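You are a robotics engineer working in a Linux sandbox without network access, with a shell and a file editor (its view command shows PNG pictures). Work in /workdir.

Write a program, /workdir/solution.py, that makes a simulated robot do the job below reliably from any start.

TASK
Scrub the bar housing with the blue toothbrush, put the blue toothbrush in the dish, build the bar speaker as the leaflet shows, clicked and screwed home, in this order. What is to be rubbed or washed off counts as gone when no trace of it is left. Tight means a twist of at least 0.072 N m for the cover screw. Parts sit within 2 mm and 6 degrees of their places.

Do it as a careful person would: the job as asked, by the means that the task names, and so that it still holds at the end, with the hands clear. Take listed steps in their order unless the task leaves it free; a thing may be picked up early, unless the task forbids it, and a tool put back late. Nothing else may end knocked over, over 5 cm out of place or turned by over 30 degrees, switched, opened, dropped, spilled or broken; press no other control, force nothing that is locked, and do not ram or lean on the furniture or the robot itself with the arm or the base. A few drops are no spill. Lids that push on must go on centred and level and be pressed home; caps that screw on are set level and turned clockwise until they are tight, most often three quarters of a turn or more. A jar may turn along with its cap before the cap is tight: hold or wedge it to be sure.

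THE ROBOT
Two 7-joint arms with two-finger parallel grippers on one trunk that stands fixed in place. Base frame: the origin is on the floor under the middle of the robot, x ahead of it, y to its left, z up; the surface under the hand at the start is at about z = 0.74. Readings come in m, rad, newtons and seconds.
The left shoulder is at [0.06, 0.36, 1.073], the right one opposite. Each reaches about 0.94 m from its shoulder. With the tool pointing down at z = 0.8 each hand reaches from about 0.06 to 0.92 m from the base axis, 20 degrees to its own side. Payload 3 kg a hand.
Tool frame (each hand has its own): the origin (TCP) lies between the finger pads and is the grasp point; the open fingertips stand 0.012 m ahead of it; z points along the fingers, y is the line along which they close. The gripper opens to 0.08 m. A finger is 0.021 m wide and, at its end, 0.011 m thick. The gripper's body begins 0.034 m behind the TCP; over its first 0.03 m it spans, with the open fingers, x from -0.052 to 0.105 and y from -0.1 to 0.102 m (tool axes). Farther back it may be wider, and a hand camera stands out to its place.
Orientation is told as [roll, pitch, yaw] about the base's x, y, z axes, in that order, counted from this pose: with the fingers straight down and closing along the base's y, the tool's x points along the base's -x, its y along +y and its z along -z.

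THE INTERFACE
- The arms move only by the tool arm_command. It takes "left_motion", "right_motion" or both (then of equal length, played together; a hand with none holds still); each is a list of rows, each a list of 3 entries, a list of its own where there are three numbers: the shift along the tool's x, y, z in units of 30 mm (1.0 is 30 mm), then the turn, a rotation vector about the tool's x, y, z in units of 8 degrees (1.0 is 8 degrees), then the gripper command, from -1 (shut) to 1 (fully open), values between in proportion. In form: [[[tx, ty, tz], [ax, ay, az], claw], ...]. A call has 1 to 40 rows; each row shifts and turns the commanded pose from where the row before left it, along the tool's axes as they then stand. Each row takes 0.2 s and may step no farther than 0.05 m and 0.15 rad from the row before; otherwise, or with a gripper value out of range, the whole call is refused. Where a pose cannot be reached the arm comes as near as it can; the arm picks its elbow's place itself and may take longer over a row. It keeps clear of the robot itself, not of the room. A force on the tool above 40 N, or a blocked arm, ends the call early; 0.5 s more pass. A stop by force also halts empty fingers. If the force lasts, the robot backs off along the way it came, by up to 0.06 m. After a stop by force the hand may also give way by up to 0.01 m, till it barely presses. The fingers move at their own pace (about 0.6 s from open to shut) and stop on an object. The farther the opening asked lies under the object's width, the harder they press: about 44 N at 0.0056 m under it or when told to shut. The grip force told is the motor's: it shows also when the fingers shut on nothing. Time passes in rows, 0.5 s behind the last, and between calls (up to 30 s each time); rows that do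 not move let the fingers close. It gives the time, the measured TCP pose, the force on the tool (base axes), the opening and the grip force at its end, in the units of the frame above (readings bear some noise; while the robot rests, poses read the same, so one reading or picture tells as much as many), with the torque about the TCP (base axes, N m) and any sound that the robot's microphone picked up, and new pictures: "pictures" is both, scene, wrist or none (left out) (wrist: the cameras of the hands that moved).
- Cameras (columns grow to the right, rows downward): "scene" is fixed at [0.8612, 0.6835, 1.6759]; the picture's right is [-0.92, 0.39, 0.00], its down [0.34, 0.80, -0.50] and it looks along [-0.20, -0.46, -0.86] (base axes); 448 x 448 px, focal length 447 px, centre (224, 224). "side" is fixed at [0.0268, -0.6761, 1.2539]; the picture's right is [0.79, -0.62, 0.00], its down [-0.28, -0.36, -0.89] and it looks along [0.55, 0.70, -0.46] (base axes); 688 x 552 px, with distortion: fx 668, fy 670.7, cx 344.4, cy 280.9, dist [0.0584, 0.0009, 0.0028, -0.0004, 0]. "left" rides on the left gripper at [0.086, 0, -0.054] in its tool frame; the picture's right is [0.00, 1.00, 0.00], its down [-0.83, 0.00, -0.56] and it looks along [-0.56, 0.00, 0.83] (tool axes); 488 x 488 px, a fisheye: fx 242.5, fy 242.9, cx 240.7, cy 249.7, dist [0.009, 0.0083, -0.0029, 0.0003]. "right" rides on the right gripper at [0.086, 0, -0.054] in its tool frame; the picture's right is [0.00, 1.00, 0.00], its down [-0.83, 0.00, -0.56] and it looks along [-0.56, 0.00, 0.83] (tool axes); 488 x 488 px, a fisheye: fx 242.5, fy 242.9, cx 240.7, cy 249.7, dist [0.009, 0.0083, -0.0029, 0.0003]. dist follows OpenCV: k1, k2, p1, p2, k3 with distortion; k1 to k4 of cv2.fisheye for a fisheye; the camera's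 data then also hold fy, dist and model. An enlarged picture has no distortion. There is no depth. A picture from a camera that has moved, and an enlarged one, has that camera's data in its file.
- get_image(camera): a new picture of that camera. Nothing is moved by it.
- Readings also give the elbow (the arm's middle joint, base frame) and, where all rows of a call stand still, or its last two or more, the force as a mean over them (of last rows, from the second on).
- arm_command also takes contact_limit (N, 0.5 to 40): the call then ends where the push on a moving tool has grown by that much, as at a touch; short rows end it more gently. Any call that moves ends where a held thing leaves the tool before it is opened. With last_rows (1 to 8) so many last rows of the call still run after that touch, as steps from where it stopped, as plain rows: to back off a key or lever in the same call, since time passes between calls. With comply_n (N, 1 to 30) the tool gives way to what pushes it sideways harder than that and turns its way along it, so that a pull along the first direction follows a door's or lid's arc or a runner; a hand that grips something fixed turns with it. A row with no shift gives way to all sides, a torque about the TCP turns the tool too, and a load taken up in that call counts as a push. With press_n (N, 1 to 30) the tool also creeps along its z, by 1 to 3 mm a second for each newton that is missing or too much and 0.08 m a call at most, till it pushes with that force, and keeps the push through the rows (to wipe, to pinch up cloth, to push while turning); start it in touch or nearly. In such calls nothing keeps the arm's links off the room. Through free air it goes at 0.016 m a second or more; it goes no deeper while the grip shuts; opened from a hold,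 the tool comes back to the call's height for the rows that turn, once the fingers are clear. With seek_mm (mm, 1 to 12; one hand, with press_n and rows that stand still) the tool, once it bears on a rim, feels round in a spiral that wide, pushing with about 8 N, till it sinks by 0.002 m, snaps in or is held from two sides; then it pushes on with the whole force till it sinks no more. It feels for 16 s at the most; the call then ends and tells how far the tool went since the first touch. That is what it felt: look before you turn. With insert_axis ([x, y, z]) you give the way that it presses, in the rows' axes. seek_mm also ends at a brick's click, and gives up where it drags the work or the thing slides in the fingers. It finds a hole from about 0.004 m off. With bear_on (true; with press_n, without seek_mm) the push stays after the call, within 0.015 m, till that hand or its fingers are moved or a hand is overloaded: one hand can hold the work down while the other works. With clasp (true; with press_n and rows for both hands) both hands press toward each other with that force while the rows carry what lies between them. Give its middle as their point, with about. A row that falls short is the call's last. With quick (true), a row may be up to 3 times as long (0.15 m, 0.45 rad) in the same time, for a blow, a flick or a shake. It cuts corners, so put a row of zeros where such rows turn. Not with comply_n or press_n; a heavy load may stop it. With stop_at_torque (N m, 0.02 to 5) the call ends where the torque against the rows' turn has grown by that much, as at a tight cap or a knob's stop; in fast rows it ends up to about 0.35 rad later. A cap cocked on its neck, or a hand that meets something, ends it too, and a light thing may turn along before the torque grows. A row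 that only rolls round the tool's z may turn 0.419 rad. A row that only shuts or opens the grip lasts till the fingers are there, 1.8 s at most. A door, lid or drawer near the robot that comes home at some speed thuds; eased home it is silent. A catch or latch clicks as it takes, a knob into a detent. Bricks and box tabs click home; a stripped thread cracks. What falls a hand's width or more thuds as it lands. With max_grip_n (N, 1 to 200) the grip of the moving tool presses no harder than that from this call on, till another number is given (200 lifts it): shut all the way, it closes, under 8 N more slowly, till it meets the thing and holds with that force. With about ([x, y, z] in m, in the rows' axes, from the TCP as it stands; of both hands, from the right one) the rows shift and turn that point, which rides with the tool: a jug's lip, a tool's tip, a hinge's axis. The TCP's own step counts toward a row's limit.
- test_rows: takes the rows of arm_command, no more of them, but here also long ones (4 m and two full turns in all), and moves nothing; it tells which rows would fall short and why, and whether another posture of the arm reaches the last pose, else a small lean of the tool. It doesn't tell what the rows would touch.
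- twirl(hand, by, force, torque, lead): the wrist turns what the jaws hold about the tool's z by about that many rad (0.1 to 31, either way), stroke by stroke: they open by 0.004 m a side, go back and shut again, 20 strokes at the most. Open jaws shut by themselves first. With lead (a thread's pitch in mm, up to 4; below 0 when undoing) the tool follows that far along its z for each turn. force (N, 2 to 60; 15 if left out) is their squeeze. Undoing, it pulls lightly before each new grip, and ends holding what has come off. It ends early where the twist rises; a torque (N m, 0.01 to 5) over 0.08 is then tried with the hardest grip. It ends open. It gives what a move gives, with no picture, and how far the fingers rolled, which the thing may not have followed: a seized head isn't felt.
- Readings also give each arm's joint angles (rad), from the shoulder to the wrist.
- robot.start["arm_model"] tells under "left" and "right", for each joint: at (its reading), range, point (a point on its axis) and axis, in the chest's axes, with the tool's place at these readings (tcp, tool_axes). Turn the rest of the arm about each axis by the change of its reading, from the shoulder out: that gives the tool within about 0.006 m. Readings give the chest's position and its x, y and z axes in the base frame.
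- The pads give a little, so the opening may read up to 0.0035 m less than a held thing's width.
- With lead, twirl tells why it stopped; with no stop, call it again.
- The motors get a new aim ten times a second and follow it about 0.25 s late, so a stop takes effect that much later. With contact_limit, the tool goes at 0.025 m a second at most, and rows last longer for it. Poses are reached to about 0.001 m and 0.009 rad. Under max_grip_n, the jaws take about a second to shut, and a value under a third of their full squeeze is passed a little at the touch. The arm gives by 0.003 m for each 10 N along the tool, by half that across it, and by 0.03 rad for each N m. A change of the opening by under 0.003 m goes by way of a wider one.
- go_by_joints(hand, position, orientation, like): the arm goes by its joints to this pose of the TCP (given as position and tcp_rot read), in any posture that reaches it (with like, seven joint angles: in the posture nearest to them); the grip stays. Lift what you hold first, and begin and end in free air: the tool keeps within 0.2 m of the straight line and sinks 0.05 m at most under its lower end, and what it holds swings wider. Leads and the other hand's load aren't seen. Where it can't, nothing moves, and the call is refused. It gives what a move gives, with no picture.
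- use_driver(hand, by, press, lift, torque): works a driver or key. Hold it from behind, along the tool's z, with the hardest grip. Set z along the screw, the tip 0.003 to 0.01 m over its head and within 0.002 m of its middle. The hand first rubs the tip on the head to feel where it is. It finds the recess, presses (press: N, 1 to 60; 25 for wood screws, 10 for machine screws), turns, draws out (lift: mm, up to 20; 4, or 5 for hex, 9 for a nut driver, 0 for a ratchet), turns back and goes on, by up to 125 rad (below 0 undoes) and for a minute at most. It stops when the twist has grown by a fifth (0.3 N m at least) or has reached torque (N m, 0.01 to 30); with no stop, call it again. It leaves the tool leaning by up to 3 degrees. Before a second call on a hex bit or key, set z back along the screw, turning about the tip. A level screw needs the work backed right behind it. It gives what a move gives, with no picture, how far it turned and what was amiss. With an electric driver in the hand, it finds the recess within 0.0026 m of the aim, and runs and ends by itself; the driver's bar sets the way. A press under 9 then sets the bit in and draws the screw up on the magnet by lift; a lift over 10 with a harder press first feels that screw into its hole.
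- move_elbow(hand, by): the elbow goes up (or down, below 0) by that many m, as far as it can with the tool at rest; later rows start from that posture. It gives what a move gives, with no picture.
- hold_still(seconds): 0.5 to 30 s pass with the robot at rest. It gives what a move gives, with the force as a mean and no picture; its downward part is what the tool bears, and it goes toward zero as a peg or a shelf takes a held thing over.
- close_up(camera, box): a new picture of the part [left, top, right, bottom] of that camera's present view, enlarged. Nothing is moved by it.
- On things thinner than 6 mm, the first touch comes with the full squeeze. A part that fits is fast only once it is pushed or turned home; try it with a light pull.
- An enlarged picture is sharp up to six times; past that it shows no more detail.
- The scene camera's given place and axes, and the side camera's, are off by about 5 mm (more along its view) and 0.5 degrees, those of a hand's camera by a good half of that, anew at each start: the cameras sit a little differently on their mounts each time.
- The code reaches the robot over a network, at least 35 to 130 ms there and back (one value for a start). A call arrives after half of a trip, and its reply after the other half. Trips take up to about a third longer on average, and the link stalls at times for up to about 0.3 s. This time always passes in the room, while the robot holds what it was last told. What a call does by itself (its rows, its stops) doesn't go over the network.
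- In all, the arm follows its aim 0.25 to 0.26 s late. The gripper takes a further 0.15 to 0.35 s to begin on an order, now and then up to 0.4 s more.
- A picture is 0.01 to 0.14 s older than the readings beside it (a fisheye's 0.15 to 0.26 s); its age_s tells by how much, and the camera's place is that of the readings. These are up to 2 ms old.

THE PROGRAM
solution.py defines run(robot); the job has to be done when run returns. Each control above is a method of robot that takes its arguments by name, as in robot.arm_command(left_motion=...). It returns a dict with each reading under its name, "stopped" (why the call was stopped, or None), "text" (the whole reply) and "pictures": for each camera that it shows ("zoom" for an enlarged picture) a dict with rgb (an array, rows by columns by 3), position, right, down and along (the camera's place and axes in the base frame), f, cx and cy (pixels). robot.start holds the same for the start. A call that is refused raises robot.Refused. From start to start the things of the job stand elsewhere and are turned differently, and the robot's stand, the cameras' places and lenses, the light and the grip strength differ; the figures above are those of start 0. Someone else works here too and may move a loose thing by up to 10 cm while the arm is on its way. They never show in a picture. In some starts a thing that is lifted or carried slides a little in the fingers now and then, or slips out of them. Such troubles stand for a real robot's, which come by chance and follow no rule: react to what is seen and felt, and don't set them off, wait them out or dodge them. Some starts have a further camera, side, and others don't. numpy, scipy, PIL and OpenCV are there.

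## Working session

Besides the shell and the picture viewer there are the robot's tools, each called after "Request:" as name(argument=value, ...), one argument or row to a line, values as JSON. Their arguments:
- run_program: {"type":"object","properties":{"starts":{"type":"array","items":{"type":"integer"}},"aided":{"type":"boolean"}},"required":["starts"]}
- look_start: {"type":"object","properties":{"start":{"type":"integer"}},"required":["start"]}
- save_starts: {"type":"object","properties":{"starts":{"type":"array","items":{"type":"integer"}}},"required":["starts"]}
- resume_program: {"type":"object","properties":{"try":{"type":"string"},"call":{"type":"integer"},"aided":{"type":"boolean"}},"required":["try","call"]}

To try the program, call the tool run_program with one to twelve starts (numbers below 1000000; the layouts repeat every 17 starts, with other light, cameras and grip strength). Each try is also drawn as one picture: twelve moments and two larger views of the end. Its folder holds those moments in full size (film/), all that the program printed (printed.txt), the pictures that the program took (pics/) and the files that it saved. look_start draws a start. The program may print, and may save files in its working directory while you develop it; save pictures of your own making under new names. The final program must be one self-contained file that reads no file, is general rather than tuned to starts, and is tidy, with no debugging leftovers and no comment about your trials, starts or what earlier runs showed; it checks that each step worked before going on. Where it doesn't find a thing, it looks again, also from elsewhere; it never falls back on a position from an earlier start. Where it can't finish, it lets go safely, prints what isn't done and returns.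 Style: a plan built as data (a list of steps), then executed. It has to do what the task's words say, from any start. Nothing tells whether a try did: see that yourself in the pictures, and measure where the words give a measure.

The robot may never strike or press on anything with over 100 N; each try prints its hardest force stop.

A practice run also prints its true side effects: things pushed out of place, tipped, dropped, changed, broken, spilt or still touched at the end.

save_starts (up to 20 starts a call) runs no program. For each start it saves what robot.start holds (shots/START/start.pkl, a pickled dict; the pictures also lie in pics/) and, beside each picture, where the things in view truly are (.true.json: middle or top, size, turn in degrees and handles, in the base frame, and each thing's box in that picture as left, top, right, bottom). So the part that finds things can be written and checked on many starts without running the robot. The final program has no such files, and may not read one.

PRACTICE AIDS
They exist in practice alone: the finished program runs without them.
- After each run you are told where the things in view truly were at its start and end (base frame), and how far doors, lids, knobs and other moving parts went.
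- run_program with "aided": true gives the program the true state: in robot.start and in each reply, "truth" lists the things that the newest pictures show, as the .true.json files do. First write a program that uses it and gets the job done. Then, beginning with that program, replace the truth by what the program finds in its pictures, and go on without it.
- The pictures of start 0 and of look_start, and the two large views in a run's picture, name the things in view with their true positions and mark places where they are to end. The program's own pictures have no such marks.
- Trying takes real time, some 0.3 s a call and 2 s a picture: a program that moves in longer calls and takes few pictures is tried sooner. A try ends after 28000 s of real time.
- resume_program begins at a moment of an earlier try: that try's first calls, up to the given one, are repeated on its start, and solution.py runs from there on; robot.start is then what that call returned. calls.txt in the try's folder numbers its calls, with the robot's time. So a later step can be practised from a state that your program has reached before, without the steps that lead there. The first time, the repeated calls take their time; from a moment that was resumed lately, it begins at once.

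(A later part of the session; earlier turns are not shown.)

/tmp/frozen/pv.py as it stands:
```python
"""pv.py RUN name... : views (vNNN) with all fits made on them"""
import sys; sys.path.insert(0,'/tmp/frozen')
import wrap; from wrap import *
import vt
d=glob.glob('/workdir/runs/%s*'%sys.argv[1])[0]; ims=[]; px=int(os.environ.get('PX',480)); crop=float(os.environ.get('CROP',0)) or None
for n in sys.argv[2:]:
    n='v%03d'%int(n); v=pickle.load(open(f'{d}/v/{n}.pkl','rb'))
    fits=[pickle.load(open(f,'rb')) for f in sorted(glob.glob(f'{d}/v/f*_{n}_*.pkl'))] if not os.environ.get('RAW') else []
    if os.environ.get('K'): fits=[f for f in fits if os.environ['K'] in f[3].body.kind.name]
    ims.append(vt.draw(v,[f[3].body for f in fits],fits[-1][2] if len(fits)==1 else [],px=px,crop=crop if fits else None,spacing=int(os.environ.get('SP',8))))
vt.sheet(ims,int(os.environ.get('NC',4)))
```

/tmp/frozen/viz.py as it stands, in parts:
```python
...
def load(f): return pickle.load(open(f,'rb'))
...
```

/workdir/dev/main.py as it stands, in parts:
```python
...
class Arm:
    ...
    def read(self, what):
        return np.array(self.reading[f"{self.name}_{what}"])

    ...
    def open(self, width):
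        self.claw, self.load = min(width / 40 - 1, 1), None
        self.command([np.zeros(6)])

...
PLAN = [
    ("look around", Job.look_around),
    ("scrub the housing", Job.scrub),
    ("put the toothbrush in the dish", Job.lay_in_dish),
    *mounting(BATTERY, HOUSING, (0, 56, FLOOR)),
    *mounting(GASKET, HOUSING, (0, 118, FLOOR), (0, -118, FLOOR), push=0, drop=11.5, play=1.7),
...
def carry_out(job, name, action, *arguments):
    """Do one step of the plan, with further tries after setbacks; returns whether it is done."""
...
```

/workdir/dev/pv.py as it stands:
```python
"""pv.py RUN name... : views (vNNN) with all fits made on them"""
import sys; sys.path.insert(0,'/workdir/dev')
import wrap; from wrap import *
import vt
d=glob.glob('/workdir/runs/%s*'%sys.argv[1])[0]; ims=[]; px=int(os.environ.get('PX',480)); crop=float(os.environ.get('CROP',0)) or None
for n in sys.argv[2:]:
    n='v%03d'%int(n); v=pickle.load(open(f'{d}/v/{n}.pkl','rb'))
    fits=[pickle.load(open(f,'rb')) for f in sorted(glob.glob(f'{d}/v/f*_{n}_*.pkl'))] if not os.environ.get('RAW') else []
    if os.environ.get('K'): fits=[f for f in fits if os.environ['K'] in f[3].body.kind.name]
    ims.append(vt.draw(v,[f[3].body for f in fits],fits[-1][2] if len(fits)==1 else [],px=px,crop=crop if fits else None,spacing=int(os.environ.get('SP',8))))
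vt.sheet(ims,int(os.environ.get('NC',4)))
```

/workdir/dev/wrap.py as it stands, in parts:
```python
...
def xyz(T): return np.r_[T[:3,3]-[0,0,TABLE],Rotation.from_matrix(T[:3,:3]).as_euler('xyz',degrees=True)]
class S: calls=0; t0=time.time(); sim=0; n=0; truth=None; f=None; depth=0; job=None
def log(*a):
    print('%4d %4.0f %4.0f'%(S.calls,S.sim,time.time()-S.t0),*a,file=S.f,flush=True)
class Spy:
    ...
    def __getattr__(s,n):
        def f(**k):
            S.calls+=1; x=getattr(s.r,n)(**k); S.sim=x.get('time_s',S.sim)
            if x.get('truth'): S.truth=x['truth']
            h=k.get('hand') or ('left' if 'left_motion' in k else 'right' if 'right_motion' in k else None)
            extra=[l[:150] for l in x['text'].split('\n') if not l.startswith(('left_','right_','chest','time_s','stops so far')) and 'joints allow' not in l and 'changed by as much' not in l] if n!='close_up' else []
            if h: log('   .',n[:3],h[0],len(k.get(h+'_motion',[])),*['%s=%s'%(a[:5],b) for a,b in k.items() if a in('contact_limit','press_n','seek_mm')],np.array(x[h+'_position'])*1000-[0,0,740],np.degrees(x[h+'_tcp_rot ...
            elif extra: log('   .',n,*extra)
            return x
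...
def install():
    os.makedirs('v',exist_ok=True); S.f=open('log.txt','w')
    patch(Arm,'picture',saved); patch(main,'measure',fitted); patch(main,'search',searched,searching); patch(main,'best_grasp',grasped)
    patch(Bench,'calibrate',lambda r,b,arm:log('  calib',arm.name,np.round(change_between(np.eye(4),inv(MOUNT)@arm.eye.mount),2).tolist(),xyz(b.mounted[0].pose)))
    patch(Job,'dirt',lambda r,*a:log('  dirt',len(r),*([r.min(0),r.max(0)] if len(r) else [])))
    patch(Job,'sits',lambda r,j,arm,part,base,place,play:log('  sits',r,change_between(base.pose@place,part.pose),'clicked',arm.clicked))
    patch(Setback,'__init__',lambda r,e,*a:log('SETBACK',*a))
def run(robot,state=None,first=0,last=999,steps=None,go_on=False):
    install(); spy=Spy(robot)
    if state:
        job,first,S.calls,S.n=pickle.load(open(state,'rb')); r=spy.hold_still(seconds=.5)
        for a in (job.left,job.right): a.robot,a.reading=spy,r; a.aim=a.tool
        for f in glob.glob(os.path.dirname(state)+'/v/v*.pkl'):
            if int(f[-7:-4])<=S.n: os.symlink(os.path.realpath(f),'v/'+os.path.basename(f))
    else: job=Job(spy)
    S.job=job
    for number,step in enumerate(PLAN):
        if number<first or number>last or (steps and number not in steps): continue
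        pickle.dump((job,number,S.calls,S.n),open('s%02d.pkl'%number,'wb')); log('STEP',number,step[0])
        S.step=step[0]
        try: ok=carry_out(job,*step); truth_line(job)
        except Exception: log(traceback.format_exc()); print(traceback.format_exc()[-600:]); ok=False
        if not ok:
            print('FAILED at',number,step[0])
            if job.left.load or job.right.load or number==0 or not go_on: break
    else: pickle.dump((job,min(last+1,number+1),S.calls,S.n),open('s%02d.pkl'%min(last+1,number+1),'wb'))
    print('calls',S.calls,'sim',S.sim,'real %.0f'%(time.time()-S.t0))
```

```bash
cd /workdir; python3 - <<'P'
s=open('/workdir/dev/wrap.py').read()
s=s.replace("""            if job.left.load or job.right.load or number==0 or not go_on: break
""","""            if number==0 or not go_on or (number>=22 and number<26 and fails): break
            fails+=number>=22
            if number<22 and (job.left.load or job.right.load) and not carry_out(job,*PLAN[-1]): break
""").replace("    S.job=job\n","    S.job=job; fails=0\n")
s=s.replace("install(); spy=Spy(robot)","install(); spy=Spy(robot); main.print=lambda *a:None")
open('/workdir/dev/wrap.py','w').write(s)
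P
dev/go "go_on=True"
```

```text
(no output)
```

Request:
run_program(
  starts=[17,24,27],
  aided=true,
)

```text
start 17: the program ran to its end; ended at 1932 s after 892 calls; force stops 2, the hardest at 40 N; side effects: none; picture: runs/050_start17/film.png
truly, at the start (base frame, m): blue toothbrush middle [0.76, 0.229, 0.758], turned -90.0 degrees; bar housing middle [0.515, 0.07, 0.764], turned -90.0 degrees; bar dish top [0.775, -0.015, 0.744], turned -90.0 degrees; bar cover middle [0.659, 0.106, 0.754], turned -90.0 degrees; driver gasket middle [0.484, 0.464, 0.752], turned -92.0 degrees; bar driver middle [0.666, 0.408, 0.753], turned 30.0 degrees; bass tube middle [0.628, 0.512, 0.755], turned -124.0 degrees; driver gasket middle [0.48, 0.369, 0.752], turned -90.0 degrees; bar driver middle [0.724, 0.572, 0.753], turned 50.0 degrees; bass tube middle [0.783, 0.385, 0.755], turned 30.0 degrees; bar battery middle [0.553, -0.242, 0.749], turned -18.0 degrees; main board middle [0.446, -0.249, 0.754], turned 166.0 degrees; driver clamp middle [0.423, 0.151, 0.751], turned -94.0 degrees; rubber foot middle [0.526, -0.362, 0.747], turned -3.0 degrees; driver clamp middle [0.887, 0.376, 0.751], turned -130.0 degrees; rubber foot middle [0.481, -0.375, 0.747], turned -113.0 degrees
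truly, at the end (base frame, m): blue toothbrush middle [0.768, -0.013, 0.749], turned -91.0 degrees; bar housing middle [0.515, 0.069, 0.764], turned -91.0 degrees; bar dish top [0.774, -0.015, 0.744], turned -90.0 degrees; bar cover middle [0.515, 0.07, 0.785], turned -91.0 degrees; driver gasket middle [0.517, 0.188, 0.755], turned -123.0 degrees; bar driver middle [0.513, -0.048, 0.771], turned -84.0 degrees; bass tube middle [0.517, 0.25, 0.768], turned 175.0 degrees; driver gasket middle [0.514, -0.048, 0.755], turned -133.0 degrees; bar driver middle [0.517, 0.188, 0.771], turned -90.0 degrees; bass tube middle [0.513, -0.112, 0.768], turned -17.0 degrees; bar battery middle [0.516, 0.125, 0.762], turned 90.0 degrees; main board middle [0.515, 0.069, 0.773], turned -90.0 degrees; driver clamp middle [0.514, -0.049, 0.782], turned -91.0 degrees; rubber foot middle [0.513, -0.111, 0.801], turned 26.0 degrees; driver clamp middle [0.516, 0.187, 0.782], turned -91.0 degrees; rubber foot middle [0.516, 0.251, 0.801], turned -54.0 degrees
calls 892 sim 1932.4 real 2953

start 24: the program ran to its end; ended at 7565 s after 2901 calls; force stops 2, the hardest at 40 N; side effects: none; picture: runs/050_start24/film.png
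truly, at the start (base frame, m): blue toothbrush middle [0.76, 0.229, 0.758], turned -90.0 degrees; bar housing middle [0.515, 0.07, 0.764], turned -90.0 degrees; bar dish top [0.775, -0.015, 0.744], turned -90.0 degrees; bar cover middle [0.651, 0.091, 0.754], turned -94.0 degrees; driver gasket middle [0.48, 0.461, 0.752], turned -90.0 degrees; bar driver middle [0.822, 0.53, 0.753], turned 33.0 degrees; bass tube middle [0.735, 0.482, 0.755], turned 8.0 degrees; driver gasket middle [0.488, 0.364, 0.752], turned -89.0 degrees; bar driver middle [0.694, 0.356, 0.753], turned -67.0 degrees; bass tube middle [0.698, 0.54, 0.755], turned 71.0 degrees; bar battery middle [0.553, -0.205, 0.749], turned 102.0 degrees; main board middle [0.558, -0.424, 0.747], turned -94.0 degrees; driver clamp middle [0.616, 0.493, 0.751], turned 78.0 degrees; rubber foot middle [0.477, -0.416, 0.747], turned 14.0 degrees; driver clamp middle [0.512, 0.546, 0.751], turned -47.0 degrees; rubber foot middle [0.52, -0.327, 0.747], turned 52.0 degrees
truly, at the end (base frame, m): blue toothbrush middle [0.489, -0.02, 0.77], turned 87.0 degrees; bar housing middle [0.533, 0.075, 0.776], turned -97.0 degrees; bar dish top [0.775, -0.015, 0.744], turned -90.0 degrees; bar cover middle [0.531, 0.075, 0.796], turned -97.0 degrees; driver gasket middle [0.55, 0.192, 0.77], turned -143.0 degrees; bar driver middle [0.547, 0.192, 0.786], turned -102.0 degrees; bass tube middle [0.555, 0.254, 0.785], turned -55.0 degrees; driver gasket middle [0.519, -0.042, 0.763], turned -126.0 degrees; bar driver middle [0.517, -0.042, 0.778], turned -102.0 degrees; bass tube middle [0.51, -0.105, 0.774], turned 7.0 degrees; bar battery middle [0.54, 0.13, 0.775], turned 83.0 degrees; main board middle [0.533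, 0.075, 0.785], turned -97.0 degrees; driver clamp middle [0.516, -0.042, 0.79], turned 83.0 degrees; rubber foot middle [0.553, 0.254, 0.817], turned 68.0 degrees; driver clamp middle [0.546, 0.192, 0.798], turned -97.0 degrees; rubber foot middle [0.506, -0.105, 0.806], turned 77.0 degrees
FAILED at 1 scrub the housing
FAILED at 2 put the toothbrush in the dish
FAILED at 16 fit the rubber foot
FAILED at 21 fit the screw
FAILED at 25 tighten a cover screw
calls 2901 sim 7564.8 real 12696

start 27: the program ran to its end; ended at 2316 s after 988 calls; force stops 3, the hardest at 40 N; side effects: none; picture: runs/050_start27/film.png
truly, at the start (base frame, m): blue toothbrush middle [0.66, 0.229, 0.758], turned -90.0 degrees; bar housing middle [0.415, 0.07, 0.764], turned -90.0 degrees; bar dish top [0.675, -0.015, 0.744], turned -90.0 degrees; bar cover middle [0.555, 0.067, 0.754], turned -93.0 degrees; driver gasket middle [0.386, 0.457, 0.752], turned -99.0 degrees; bar driver middle [0.435, 0.559, 0.753], turned 51.0 degrees; bass tube middle [0.468, 0.36, 0.755], turned -136.0 degrees; driver gasket middle [0.38, 0.369, 0.752], turned -90.0 degrees; bar driver middle [0.53, 0.512, 0.753], turned -76.0 degrees; bass tube middle [0.507, 0.304, 0.755], turned 30.0 degrees; bar battery middle [0.371, -0.4, 0.749], turned -104.0 degrees; main board middle [0.505, -0.193, 0.758], turned -72.0 degrees; driver clamp middle [0.572, 0.352, 0.751], turned -120.0 degrees; rubber foot middle [0.407, -0.185, 0.747], turned -103.0 degrees; driver clamp middle [0.653, 0.419, 0.751], turned 76.0 degrees; rubber foot middle [0.435, -0.253, 0.747], turned -37.0 degrees
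truly, at the end (base frame, m): blue toothbrush middle [0.664, -0.017, 0.749], turned -90.0 degrees; bar housing middle [0.414, 0.069, 0.764], turned -90.0 degrees; bar dish top [0.67, -0.015, 0.744], turned -89.0 degrees; bar cover middle [0.414, 0.07, 0.785], turned -90.0 degrees; driver gasket middle [0.414, 0.187, 0.755], turned -129.0 degrees; bar driver middle [0.414, 0.188, 0.771], turned -92.0 degrees; bass tube middle [0.414, -0.112, 0.768], turned 178.0 degrees; driver gasket middle [0.414, -0.048, 0.755], turned -135.0 degrees; bar driver middle [0.414, -0.048, 0.771], turned -90.0 degrees; bass tube middle [0.414, 0.25, 0.768], turned -2.0 degrees; bar battery middle [0.414, 0.125, 0.762], turned -90.0 degrees; main board middle [0.414, 0.07, 0.773], turned -90.0 degrees; driver clamp middle [0.414, -0.049, 0.782], turned -90.0 degrees; rubber foot middle [0.414, -0.111, 0.801], turned -74.0 degrees; driver clamp middle [0.414, 0.187, 0.782], turned 90.0 degrees; rubber foot middle [0.413, 0.251, 0.801], turned 7.0 degrees
calls 988 sim 2316.3 real 3869
```

```bash
cd /workdir; for r in runs/050*; do echo $r; grep "SETBACK\|STEP\|dirt" $r/log.txt | awk '/STEP/{s=$5; t[s]=$3; next} {print "  step",s,$0}' | cut -c1-150 | head -40; done
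```

```text
runs/050_start17
  step 1   62  139  380   dirt 1286 [-29.  -72.   12.7] [ 27.  -36.   12.7]
  step 1  187  425  761   dirt 0
  step 7  334  702 1136 SETBACK the driver is no longer where it was seen
  step 11  489 1021 1619 SETBACK the clamp does not sit in its place
runs/050_start24
  step 1   61  134  369   dirt 1333 [-29.  -72.   12.7] [ 28.  -36.   12.7]
  step 1  182  407  742 SETBACK the left arm did not get through: out of reach
  step 1  291  621 1090 SETBACK the left arm did not get through: out of reach
  step 1  336  706 1220 SETBACK the toothbrush slipped out of the fingers
  step 1  440  991 1579 SETBACK the toothbrush is not to be seen
  step 1  472 1060 1665 SETBACK the right hand finds no place to look from
  step 1  671 1574 2230 SETBACK the toothbrush is not to be seen
  step 2  777 1831 2522 SETBACK the toothbrush is not to be seen
  step 2  984 2364 3039 SETBACK the toothbrush is not to be seen
  step 2 1027 2473 3146 SETBACK the right hand finds no place to look from
  step 2 1133 2766 3435 SETBACK the toothbrush is not to be seen
  step 2 1177 2882 3555 SETBACK the right hand finds no place to look from
  step 2 1281 3166 3832 SETBACK the toothbrush is not to be seen
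  step 15 1707 4029 5011 SETBACK the cover does not sit in its place
  step 15 1768 4167 5301 SETBACK the cover does not sit in its place
  step 16 1871 4408 5914 SETBACK the rubber foot does not sit in its place
  step 16 1920 4486 6128 SETBACK the rubber foot does not go home
  step 16 1947 4583 6269 SETBACK the right hand met something on its way down
  step 16 1967 4638 6339 SETBACK the right hand met something on its way down
  step 16 1987 4691 6407 SETBACK the right hand met something on its way down
  step 16 2008 4743 6477 SETBACK the right hand met something on its way down
  step 17 2064 4842 6732 SETBACK the rubber foot does not go home
  step 18 2108 4932 6845 SETBACK a finger met something beside the screw
  step 21 2273 5286 7297 SETBACK the screw is not to be seen
  step 21 2347 5469 7516 SETBACK the screw is not to be seen
  step 21 2417 5658 7832 SETBACK the screw is not to be seen
  step 21 2490 5875 8196 SETBACK the screw is not to be seen
  step 21 2558 6049 8507 SETBACK the screw is not to be seen
  step 21 2627 6231 8822 SETBACK the screw is not to be seen
  step 23 2676 6435 9430 SETBACK the screw is not home
  step 23 2696 6552 9777 SETBACK the screw is not home
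  step 23 2716 6665 10102 SETBACK the screw is not home
  step 23 2736 6788 10478 SETBACK the screw is not home
  step 24 2770 6993 11142 SETBACK the screw is not home
  step 25 2804 7177 11711 SETBACK the screw is not home
  step 25 2824 7289 12022 SETBACK the screw is not home
  step 25 2844 7393 12244 SETBACK the screw is not home
  step 25 2864 7462 12499 SETBACK the screw is not home
  step 25 2884 7521 12632 SETBACK the screw is not home
  step 25 2887 7529 12650 SETBACK the right hand met something on its way down
runs/050_start27
  step 1   62  131  383   dirt 1293 [-28.  -72.   12.7] [ 28.  -36.   12.7]
  step 1  188  406  749   dirt 0
  step 3  252  560  975 SETBACK the battery does not go home
  step 23  885 1832 2910 SETBACK the screw is not home
  step 23  905 1938 3147 SETBACK the screw is not home
  step 25  959 2210 3708 SETBACK the screw is not home
```

```bash
cd /workdir; python3 - <<'P'
s=open('/workdir/dev/wrap.py').read()
s=s.replace("            S.calls+=1; x=getattr","            if time.time()-S.t0>S.cap: raise TimeoutError('cap')\n            S.calls+=1; x=getattr")
s=s.replace("class S: calls=0;","class S: cap=3400; calls=0;").replace("steps=None,go_on=False):","steps=None,go_on=False,cap=3400):\n    S.cap=cap")
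s=s.replace("        except Exception: log(","        except TimeoutError: print('time cap at',number); break\n        except Exception: log(")
open('/workdir/dev/wrap.py','w').write(s)
P
W=200 dev/lgm 050_start24 1 1 | awk '$1>=62 && $1<=80 || $1>=176 && $1<=186 || $1>=284 && $1<=292 || $1>=325 && $1<=345' | grep -v "pic \|fit hous"
```

```text
 62 168 388 . arm l 15 [785.6 282.4 148.9] [ 0. 24. 60.1] F [0.3 1. 0.5] o79.9 q2,53,-2 
 64 170 392 search toothbrush | [760. 229.3 9.1 0.2 0. 0. ] e0.83 c0.95 q0.74 v021
 64 170 393 grasp toothbrush left [ -0.6 22.5 18. 5. -4. -90. ] open 22 cost 12.2
 65 173 395 . arm l 1 [785.5 282.2 148.8] [ 0. 23.9 60. ] F [-0.1 0.3 0.2] o22.2 q2,53,-2 
 66 178 399 . arm l 20 [759.4 251.5 66.6] [ 4.9 -4.1 -90. ] F [-0.1 -0.2 -0.1] o22.2 q-4,47,14 
 68 180 404 fit toothbrush [760.1 229.4 10.1 0.3 -0. 0. ] d [ 0. 0. 1. 0.2 -0. -0. ] e0.79 c0.94 o0.93 n1500 v021 v022
 69 181 405 . arm l 1 [759.3 251.1 59. ] [ 4.8 -3.6 -89.9] F [-0.5 0. 0.2] o22.2 q-3,47,13 
 70 183 407 . arm l 7 conta=4 [760.4 251.3 28.5] [ 4.8 -3.6 -89.9] F [-0.6 -0.8 0.3] o22.2 q-3,51,13 
 71 184 408 . arm l 1 [759.2 252.1 28.2] [ 4.8 -3.6 -89.9] F [ 0.1 -0.4 -0.6] o22.2 q-3,51,13 
 72 185 409 . arm l 1 [759.2 252.2 28.3] [ 4.8 -3.6 -89.9] F [-0.1 -0.3 0.1] o12.4 q-3,51,13 
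 74 190 415 . arm l 16 [414.4 12.1 130.2] [ 5. 33.1 0. ] F [-0.6 0.6 0.4] o12.4 q27,25,12 
 75 191 416 . arm l 1 conta=6 [415.6 11.7 125.3] [ 5. 33. -0.1] F [ 0.5 -0.5 -0.1] o12.4 q28,26,12 
 77 192 420 fit toothbrush [423.3 13.5 97.2 36.9 -4.2 87.2] d [ 0.2 1.1 0.1 4.1 -0.3 -2.8] e0.67 c0.65 o1.00 n525 v023
 78 194 422 . arm l 2 [416.2 13.3 125.5] [ 0. 33.2 0.2] F [-0.6 -0.5 -0.3] o12.4 q25,24,13 
 79 196 423 . arm l 4 conta=3 [414. 12.6 107.3] [ 0.1 33.3 0.2] F [1.1 0.1 0.2] o12.4 q26,26,13 
 80 197 426 . arm l 13 conta=2 [414.4 12.3 98.8] [ 0.1 33.3 0.2] F [-0.7 0.5 0.3] o12.3 q26,27,13 TOUCH
 176 392 719 fit toothbrush [462.7 25.3 97.7 37.7 0.4 89.1] d [-0.1 0.1 -0.1 -0.4 0.2 -0.3] e0.60 c0.82 o1.00 n410 v034
 177 393 721 . arm l 2 [456.8 25.3 120.7] [ 0.5 78.6 0. ] F [ 0.4 0.4 -0.8] o12.4 q16,60,17 
 178 394 723 . arm l 4 conta=3 [457.3 24.8 103.4] [ 0.4 78.6 -0.1] F [ 0. -0.2 0.5] o12.4 q16,62,17 
 179 397 726 . arm l 13 conta=2 [457.1 25.2 90.8] [ 0.5 78.5 0. ] F [-0.7 0.1 1.4] o12.4 q16,63,17 TOUCH
 180 404 738 . arm l 36 press=2 [456.8 26.1 90.6] [-0.2 78.5 -0.5] F [0. 0.3 3.1] o12.4 q16,63,17 
 181 405 739 . arm l 1 [456.6 25.7 111. ] [ 0. 78.6 -0.5] F [ 0. 0.2 -0.4] o12.4 q16,61,17 
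 182 407 742 . arm l 7 [510.5 -16.5 149.3] [-0.3 78.6 -0.7] F [ 0.5 -0.8 0. ] o12.4 q21,82,21 left hand out of reach, approached as far as the arm can: row 6 (row 6: the arm is stretched; short by 0.0
 182 407 742 SETBACK the left arm did not get through: out of reach
 183 409 745 . arm l 4 [418.4 15. 124.1] [ 0.2 78.8 0.1] F [ 0.8 0.4 -0.2] o12.4 q18,53,15 
 184 410 746 . arm l 1 conta=6 [419.1 13.4 121.4] [ 0.1 78.8 0. ] F [-0.1 0.5 -1.3] o12.4 q18,54,15 
 186 412 750 fit toothbrush [424.4 13.5 98.6 37.3 -0.5 89.7] d [ 0. -0.1 -0.1 0.3 -0. 0.2] e0.61 c0.81 o1.00 n390 v035
 285 605 1067 fit toothbrush [460.1 25.3 97.6 36.8 -0.2 90.1] d [ 0.2 0.1 0. 0.1 -0.5 0.1] e0.68 c0.79 o1.00 n330 v046
 286 607 1068 . arm l 2 [458.1 24.1 122.2] [-5.3 81.4 -4.3] F [-0.5 -0.2 -0.8] o11.9 q14,61,17 
 287 608 1070 . arm l 4 conta=3 [458.6 24.1 106.5] [-5.1 81.4 -4.1] F [0.1 0.9 0.3] o11.9 q15,63,17 
 288 610 1073 . arm l 14 conta=2 [459.4 23.6 93.4] [-5.1 81.3 -4. ] F [0. 0.3 1.2] o11.9 q15,65,17 TOUCH
 289 618 1086 . arm l 36 press=2 [458.5 23.5 92.8] [-4.5 81.2 -3.3] F [ 0.8 0.7 -0.2] o11.9 q15,65,17 
 290 619 1087 . arm l 1 [458.4 24.2 111.7] [-5.1 81.4 -4.1] F [ 0. -0.3 0.4] o11.9 q15,63,17 
 291 621 1090 . arm l 7 [508.4 -14.6 149.8] [-4.5 81.2 -4.1] F [-0.3 -0.3 0.1] o11.9 q20,84,23 left hand out of reach, approached as far as the arm can: row 5 (row 5: the arm is stretched; short by 0.
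 291 621 1090 SETBACK the left arm did not get through: out of reach
 292 623 1092 . arm l 4 [420.3 15.3 124.8] [-4.6 81.2 -3.9] F [ 0. -0.1 -0.5] o11.9 q18,55,15 
 325 683 1185 . arm l 14 conta=2 [418.8 24.1 92.1] [-5.3 81.6 -4.5] F [-0.3 0.8 0.5] o11.9 q17,58,16 TOUCH
 326 690 1197 . arm l 36 press=2 [419.7 23.7 92.1] [-6.2 81.8 -5.4] F [1.8 0.8 5.1] o11.9 q17,59,16 
 327 691 1198 . arm l 1 [418.1 25.9 111.8] [-6.2 82. -5.5] F [ 0. -0.1 -0.4] o11.9 q16,56,16 
 328 693 1201 . arm l 5 [440.1 12.8 134.6] [-7.8 82.4 -7.4] F [-0.2 0. 0. ] o11.9 q16,58,17 
 329 694 1202 . arm l 3 conta=6 [439.5 12.2 122.7] [-7.6 82.4 -7.3] F [ 0.5 0.2 -1. ] o11.9 q17,60,17 
 331 696 1206 fit toothbrush [440.5 11.9 97.7 37.4 -0. 90. ] d [-0.1 0.1 -0. 0.1 0.1 0.1] e0.56 c0.79 o1.00 n355 v051
 332 697 1208 . arm l 2 [439.5 12.2 122.7] [-7.6 82.4 -7.3] F [ 0.7 0.6 -0.3] o11.9 q17,60,17 
 333 698 1209 . arm l 4 conta=3 [440.3 13.3 107.3] [-7.7 82.4 -7.4] F [1.1 0.2 0.1] o11.9 q17,62,16 
 334 701 1213 . arm l 14 conta=2 [439.4 13.3 93.1] [-7.5 82.4 -7.2] F [-0.9 0.1 0.1] o11.9 q17,63,16 TOUCH
 335 705 1219 . arm l 36 press=2 [435.2 13.2 92.4] [-7.7 82.4 -7.4] F [ 0.6 -0.7 0. ] o0.0 q17,63,16 stopped in row 17 (left hand): the held thing left the tool; the commanded pose is now the measured
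 336 706 1220 . arm l 1 [435.4 13.5 92.6] [-7.7 82.4 -7.4] F [0.3 0.2 0.7] o14.0 q17,63,16 
 336 706 1220 SETBACK the toothbrush slipped out of the fingers
 337 711 1225 . arm l 23 [508.3 609.6 312.2] [ 0.1 0.1 -0.1] F [ 0. -0.4 -0.3] o14.0 q-15,-5,-14 
 338 716 1230 . arm r 22 [414.7 62.9 215.5] [ -0.2 24. 119.8] F [-0.4 0.5 -1.3] o79.9 q33,16,24 
 340 718 1234 search toothbrush | [428.5 7.4 -0. -0. -0. 102.5] e0.34 c0.66 q0.18 v052
 340 718 1235 search toothbrush v052
 340 718 1236 search toothbrush | [452.7 9.5 7.2 0. 0. -0.1] e0.34 c0.08 q0.08 v052
 341 724 1239 . arm r 7 [410. 62.2 394.7] [ -0.3 23.9 119.7] F [ 0. -0.6 0. ] o79.9 q32,5,26 
 342 725 1241 . go_ r 0 [410.1 62.3 394.5] [ -0.3 23.9 119.7] F [-0.3 0.1 0.7] o79.9 q56,4,1 
 344 727 1246 search toothbrush | [409.7 3.5 -0. -0. -0. 102.5] e0.54 c0.67 q0.29 v053
 344 727 1252 search toothbrush | [470.6 64.8 12.5 -0. -0. -0.9] e0.36 c0.32 q0.12 | [472. -67. 14.4 1.8 -2.4 -1.5] e0.30 c0.41 q0.07 v053
 344 727 1256 search toothbrush | [519.7 -9.1 21.4 -0. 0. 18.5] e0.16 c0.40 q0.05 v053
 345 745 1268 . arm r 22 [ 509.7 -613.4 312.5] [ 0. -0.1 0.2] F [0.5 0.8 0. ] o79.9 q16,-6,-45 
```

```bash
cd /workdir; for r in 050_start17 050_start27; do echo $r; W=330 dev/lgm $r 22 27 | grep "use\|STEP\|sits\|SETB" | cut -c1-420; done
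```

```text
050_start17
 807 1673 2533 STEP 22 tighten a cover screw
 830 1745 2622 . use r 0 [ 473.2 -110.9 229.9] [ -0.7 0.1 104.9] F [ 0.2 -0.1 -4.8] o42.1 q4,-4,28 turned: 0.0 stopped: the bit climbs out: the screw is home, or wants a harder push
 837 1754 2641 sits True [ 0.1 -0.3 -0.3 -0. -0. -0. ] clicked False
 837 1754 2641 STEP 23 tighten a cover screw
 844 1793 2720 . use r 0 [475.2 249.3 231. ] [ -0.8 0.7 164.9] F [-0.9 0.1 -2.8] o41.7 q32,44,35 stopped: the force on the tool passed its limit at 40 N (the readings are from after the stop); the commanded pose is now the measured one turned: 0.0
 851 1802 2733 sits True [ 0.3 -0.2 -0.6 -0. -0.1 -0. ] clicked False
 851 1802 2733 STEP 24 tighten a cover screw
 858 1844 2814 . use r 0 [ 548.6 -112. 230.8] [ -1. 0.6 119.4] F [-0.1 -0.1 -3.5] o41.7 q3,7,24 turned: 0.0 stopped: the bit climbs out: the screw is home, or wants a harder push
 865 1854 2829 sits True [-0.1 -0.4 -0.4 -0. 0. 0. ] clicked False
 865 1854 2829 STEP 25 tighten a cover screw
 872 1890 2892 . use r 0 [552.8 248.5 231.1] [ -0.6 0.7 164.3] F [ 0.5 -0.1 -2.3] o41.8 q35,56,31 stopped: the force on the tool passed its limit at 40 N (the readings are from after the stop); the commanded pose is now the measured one turned: 0.0
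 879 1902 2912 sits True [ 0.2 -0.6 -0.4 0. 0. -0. ] clicked False
 879 1902 2912 STEP 26 put the electric driver back
 891 1928 2950 STEP 27 take the hands clear
050_start27
 835 1608 2492 STEP 22 tighten a cover screw
 858 1720 2694 . use r 0 [ 371.5 -113.2 226.6] [ -1.1 0.5 134.9] F [ 0. 0.1 -4. ] o41.8 q29,-18,10 stopped: the force on the tool passed its limit at 40 N (the readings are from after the stop); the commanded pose is now the measured one turned: 0.0
 865 1729 2710 sits True [-0.4 -0.4 -0.1 -0. -0.1 -0. ] clicked False
 865 1729 2710 STEP 23 tighten a cover screw
 872 1811 2874 . use r 0 [377. 250.8 227. ] [ -0.7 2.5 119.9] F [-0.3 -0.4 -2.7] o41.8 q43,33,24 turned: 0.0 stopped: the bit has found no recess
 885 1832 2910 sits False [ 0. -0.1 3.6 0.8 0.2 -0. ] clicked False
 885 1832 2910 SETBACK the screw is not home
 892 1912 3110 . use r 0 [378.7 250.9 227.2] [ -0.9 2.6 -135.2] F [-0.4 0.3 -4. ] o41.8 q27,37,44 turned: 0.0 stopped: the bit has found no recess
 905 1938 3147 sits False [ 0.3 -0.4 4.2 -0.2 0.5 -0. ] clicked False
 905 1938 3147 SETBACK the screw is not home
 912 1983 3226 . use r 0 [372.2 249.9 227.4] [ 0. -2.6 0.7] F [-0.9 1.1 -3.4] o41.7 q52,30,14 stopped: the force on the tool passed its limit at 40 N (the readings are from after the stop); the commanded pose is now the measured one turned: 0.0
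 919 1996 3242 sits True [ 0. -0.4 -0.2 -0. 0. -0. ] clicked False
 919 1996 3242 STEP 24 tighten a cover screw
 926 2081 3437 . use r 0 [ 458.8 -111.8 227.5] [ 0.2 -1.2 165. ] F [ 0.6 0.5 -3.5] o42.0 q-6,-5,38 turned: 0.0 stopped: the bit has found no recess
 939 2107 3485 sits True [-0. -0.1 -0. 0. -0.1 -0. ] clicked False
 939 2107 3485 STEP 25 tighten a cover screw
 946 2188 3674 . use r 0 [444.1 248.9 227.9] [ 0.2 -2.2 15.1] F [-0.3 0. -2.5] o42.0 q-80,-55,117 turned: 0.0 stopped: the bit has found no recess
 959 2210 3708 sits False [ 0.1 -0.4 4.1 -0.9 -0.1 -0. ] clicked False
 959 2210 3708 SETBACK the screw is not home
 966 2248 3775 . use r 0 [447.9 253.4 227.2] [-1.2 -3.1 0.3] F [ 0.5 0.9 -3.3] o42.0 q-84,-52,123 stopped: the force on the tool passed its limit at 40 N (the readings are from after the stop); the commanded pose is now the measured one turned: 0.0
 973 2259 3796 sits True [ 0.1 -0.2 -0.5 -0.1 0. -0. ] clicked False
 973 2259 3797 STEP 26 put the electric driver back
 986 2309 3864 STEP 27 take the hands clear
```

```bash
cd /workdir; for r in 050_start24 050_start17 050_start27 047_start18 047_start21; do echo $r; W=200 dev/lgm $r 1 1 | grep "grasp" ; W=200 dev/lgm $r 1 1 | grep "conta=2\|press=\|fit toothb" | python3 -c "
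import sys,re
out=[]
for l in sys.stdin:
    v=[[float(x) for x in m.split()] for m in re.findall(r'\[([^\]]*)\]',l)]
    if 'fit' in l: out.append('| d%.1f,%.1f'%(v[1][4],v[1][0]))
    elif 'conta' in l: out.append('p%.0f y%.0f t%.1f'%(v[1][1],v[0][1],v[0][2]))
    else: out.append('>%.1f'%v[0][2])
print(' '.join(out[:40]))
"; done; python3 - <<'P'
import pickle
for s in (0,1,4,7,10):
    st=pickle.load(open(f'/workdir/shots/{s}/start.pkl','rb')); print([k for k in st]) if s==0 else 0
P
```

```text
050_start24
 64 170 393 grasp toothbrush left [ -0.6 22.5 18. 5. -4. -90. ] open 22 cost 12.2
 570 1317 1951 grasp toothbrush left none
 570 1317 1951 grasp toothbrush right none
 574 1329 1962 grasp toothbrush left none
 574 1329 1962 grasp toothbrush right none
| d-0.0,0.0 | d-0.3,0.2 p33 y12 t98.8 >89.0 | d-8.2,3.2 p40 y13 t99.2 >90.4 | d-8.0,3.6 p45 y24 t98.5 >91.3 | d-7.2,3.0 p50 y25 t98.2 >91.9 | d-0.4,0.1 p48 y12 t89.0 >84.1 | d-0.2,0.0 p52 y14 t90.3 >82.9 | d-0.4,0.1 p54 y25 t87.2 >76.0 | d-0.3,0.1 p59 y25 t82.5 >69.9 | d-0.1,0.0 p66 y13 t80.9 >70.0 | d-0.4,0.1 p74 y12 t83.3 >82.8 | d0.1,-0.0 p78 y25 t90.1 >89.8 | d0.2,-0.1 p78 y25 t90.8 >90.6 | d-0.0,0.0 p79 y14 t90.9 >90.8
050_start17
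 65 175 405 grasp toothbrush left [ -1.2 22.5 17.9 10. -4. -90. ] open 22 cost 18.6
| d0.0,-0.1 | d-0.4,0.3 p33 y11 t97.8 >90.8 | d-5.8,2.7 p38 y13 t97.7 >94.3 | d-3.0,1.2 p39 y22 t96.7 >94.2 | d-1.8,0.7 p40 y24 t95.4 >92.8 | d-1.3,0.5 p41 y13 t94.4 >92.4 | d-1.1,0.5 p42 y13 t93.8 >91.7 | d-1.2,0.5 p44 y24 t94.9 >93.2 | d-0.9,0.4 p44 y24 t93.8 >91.8 | d-0.5,0.2 p46 y13 t93.9 >91.6 | d0.0,-0.0 p46 y13 t92.6 >90.8 | d-0.4,0.1 p48 y24 t93.3 >92.4 | d-0.8,0.3 p49 y24 t94.2 >93.3
050_start27
 65 165 406 grasp toothbrush left [ 0. 22.5 18. 0. -4. -90. ] open 22 cost 8.5
| d0.0,-0.0 | d-0.2,0.1 p33 y15 t98.0 >89.5 | d-1.1,0.4 | d22.6,-6.0 p38 y11 t97.8 >93.9 | d-4.1,1.6 p42 y25 t98.3 >91.8 | d-5.4,2.6 p45 y26 t97.0 >92.5 | d-1.7,0.7 p45 y13 t91.8 >87.6 | d-1.0,0.4 p48 y13 t92.4 >88.3 | d-0.1,0.1 p50 y23 t90.7 >87.7 | d-0.3,0.1 p53 y24 t92.9 >89.8 | d-0.6,0.3 p54 y13 t91.4 >87.7 | d-0.7,0.3 p57 y14 t91.4 >84.2 | d-0.3,0.1 p59 y24 t86.7 >77.6 | d-0.5,0.2 p64 y25 t85.9 >75.3
047_start18
 64 165 412 grasp toothbrush left [ 0. 22.4 14.5 0. -4. -90. ] open 22 cost 3.8
| d0.0,-0.1 | d-0.6,0.1 p33 y20 t94.1 >92.3 | d-1.4,0.4 p34 y19 t94.3 >92.1 | d-2.0,0.7 p37 y19 t94.7 >92.3 | d-1.4,0.5 p38 y20 t95.2 >93.5 | d-1.2,0.4 p40 y19 t95.5 >94.2 | d-0.9,0.3 p40 y20 t95.3 >94.8 | d-0.6,0.2 p41 y19 t95.5 >94.5 | d-0.5,0.1 p42 y20 t95.9 >95.3 | d-0.4,0.1 p41 y19 t95.1 >95.0 | d-0.5,0.1 p42 y20 t95.2 >94.3 | d-0.5,0.1 p43 y19 t96.3 >95.1 | d-0.6,0.2 p43 y20 t95.4 >94.9 | d-0.2,0.0 | d-0.0,-0.0 p43 y18 t95.7
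047_start21
 64 163 414 grasp toothbrush left [ 0. 23.8 14.2 0. -20. -90. ] open 22 cost 6.9
| d0.0,-0.0 | d-2.0,0.8 | d-0.2,0.1 p19 y-31 t100.5 >95.8 | d-0.5,0.1 p20 y-32 t96.5 >92.8 | d-2.2,0.9 p22 y-32 t96.6 >92.1 | d-3.1,1.2 p25 y-31 t97.1 >93.2 | d-2.5,1.0 p28 y-32 t96.4 >90.4 | d-0.9,0.4 p29 y-33 t92.6 >88.9 | d-4.8,2.7 p33 y-31 t96.2 >94.1 | d-1.0,0.4 p35 y-32 t96.2 >92.9 | d-1.1,0.4 p36 y-32 t94.1 >89.4 | d-0.5,0.1 p36 y-32 t91.0 >89.0 | d-0.5,0.2 p37 y-32 t90.3 >85.1 | d-8.3,3.1 | d0.1,-0.0 | d0.0,-0.0 | d-0.0,0.0 | d-0.0,0.0
['stopped', 'text', 'time_s', 'left_position', 'left_tcp_rot', 'left_force', 'left_torque', 'left_opening', 'left_grip_force', 'left_joint angles', 'left_elbow', 'right_position', 'right_tcp_rot', 'right_force', 'right_torque', 'right_opening', 'right_grip_force', 'right_joint angles', 'right_elbow', 'chest position', 'chest axes', 'pictures', 'arm_model']
```

```bash
cd /workdir; K=tooth NC=4 PX=400 python3 dev/pv.py 050_start24 22 23 25 27 29 31 34 51
```

```text
(no output)
```

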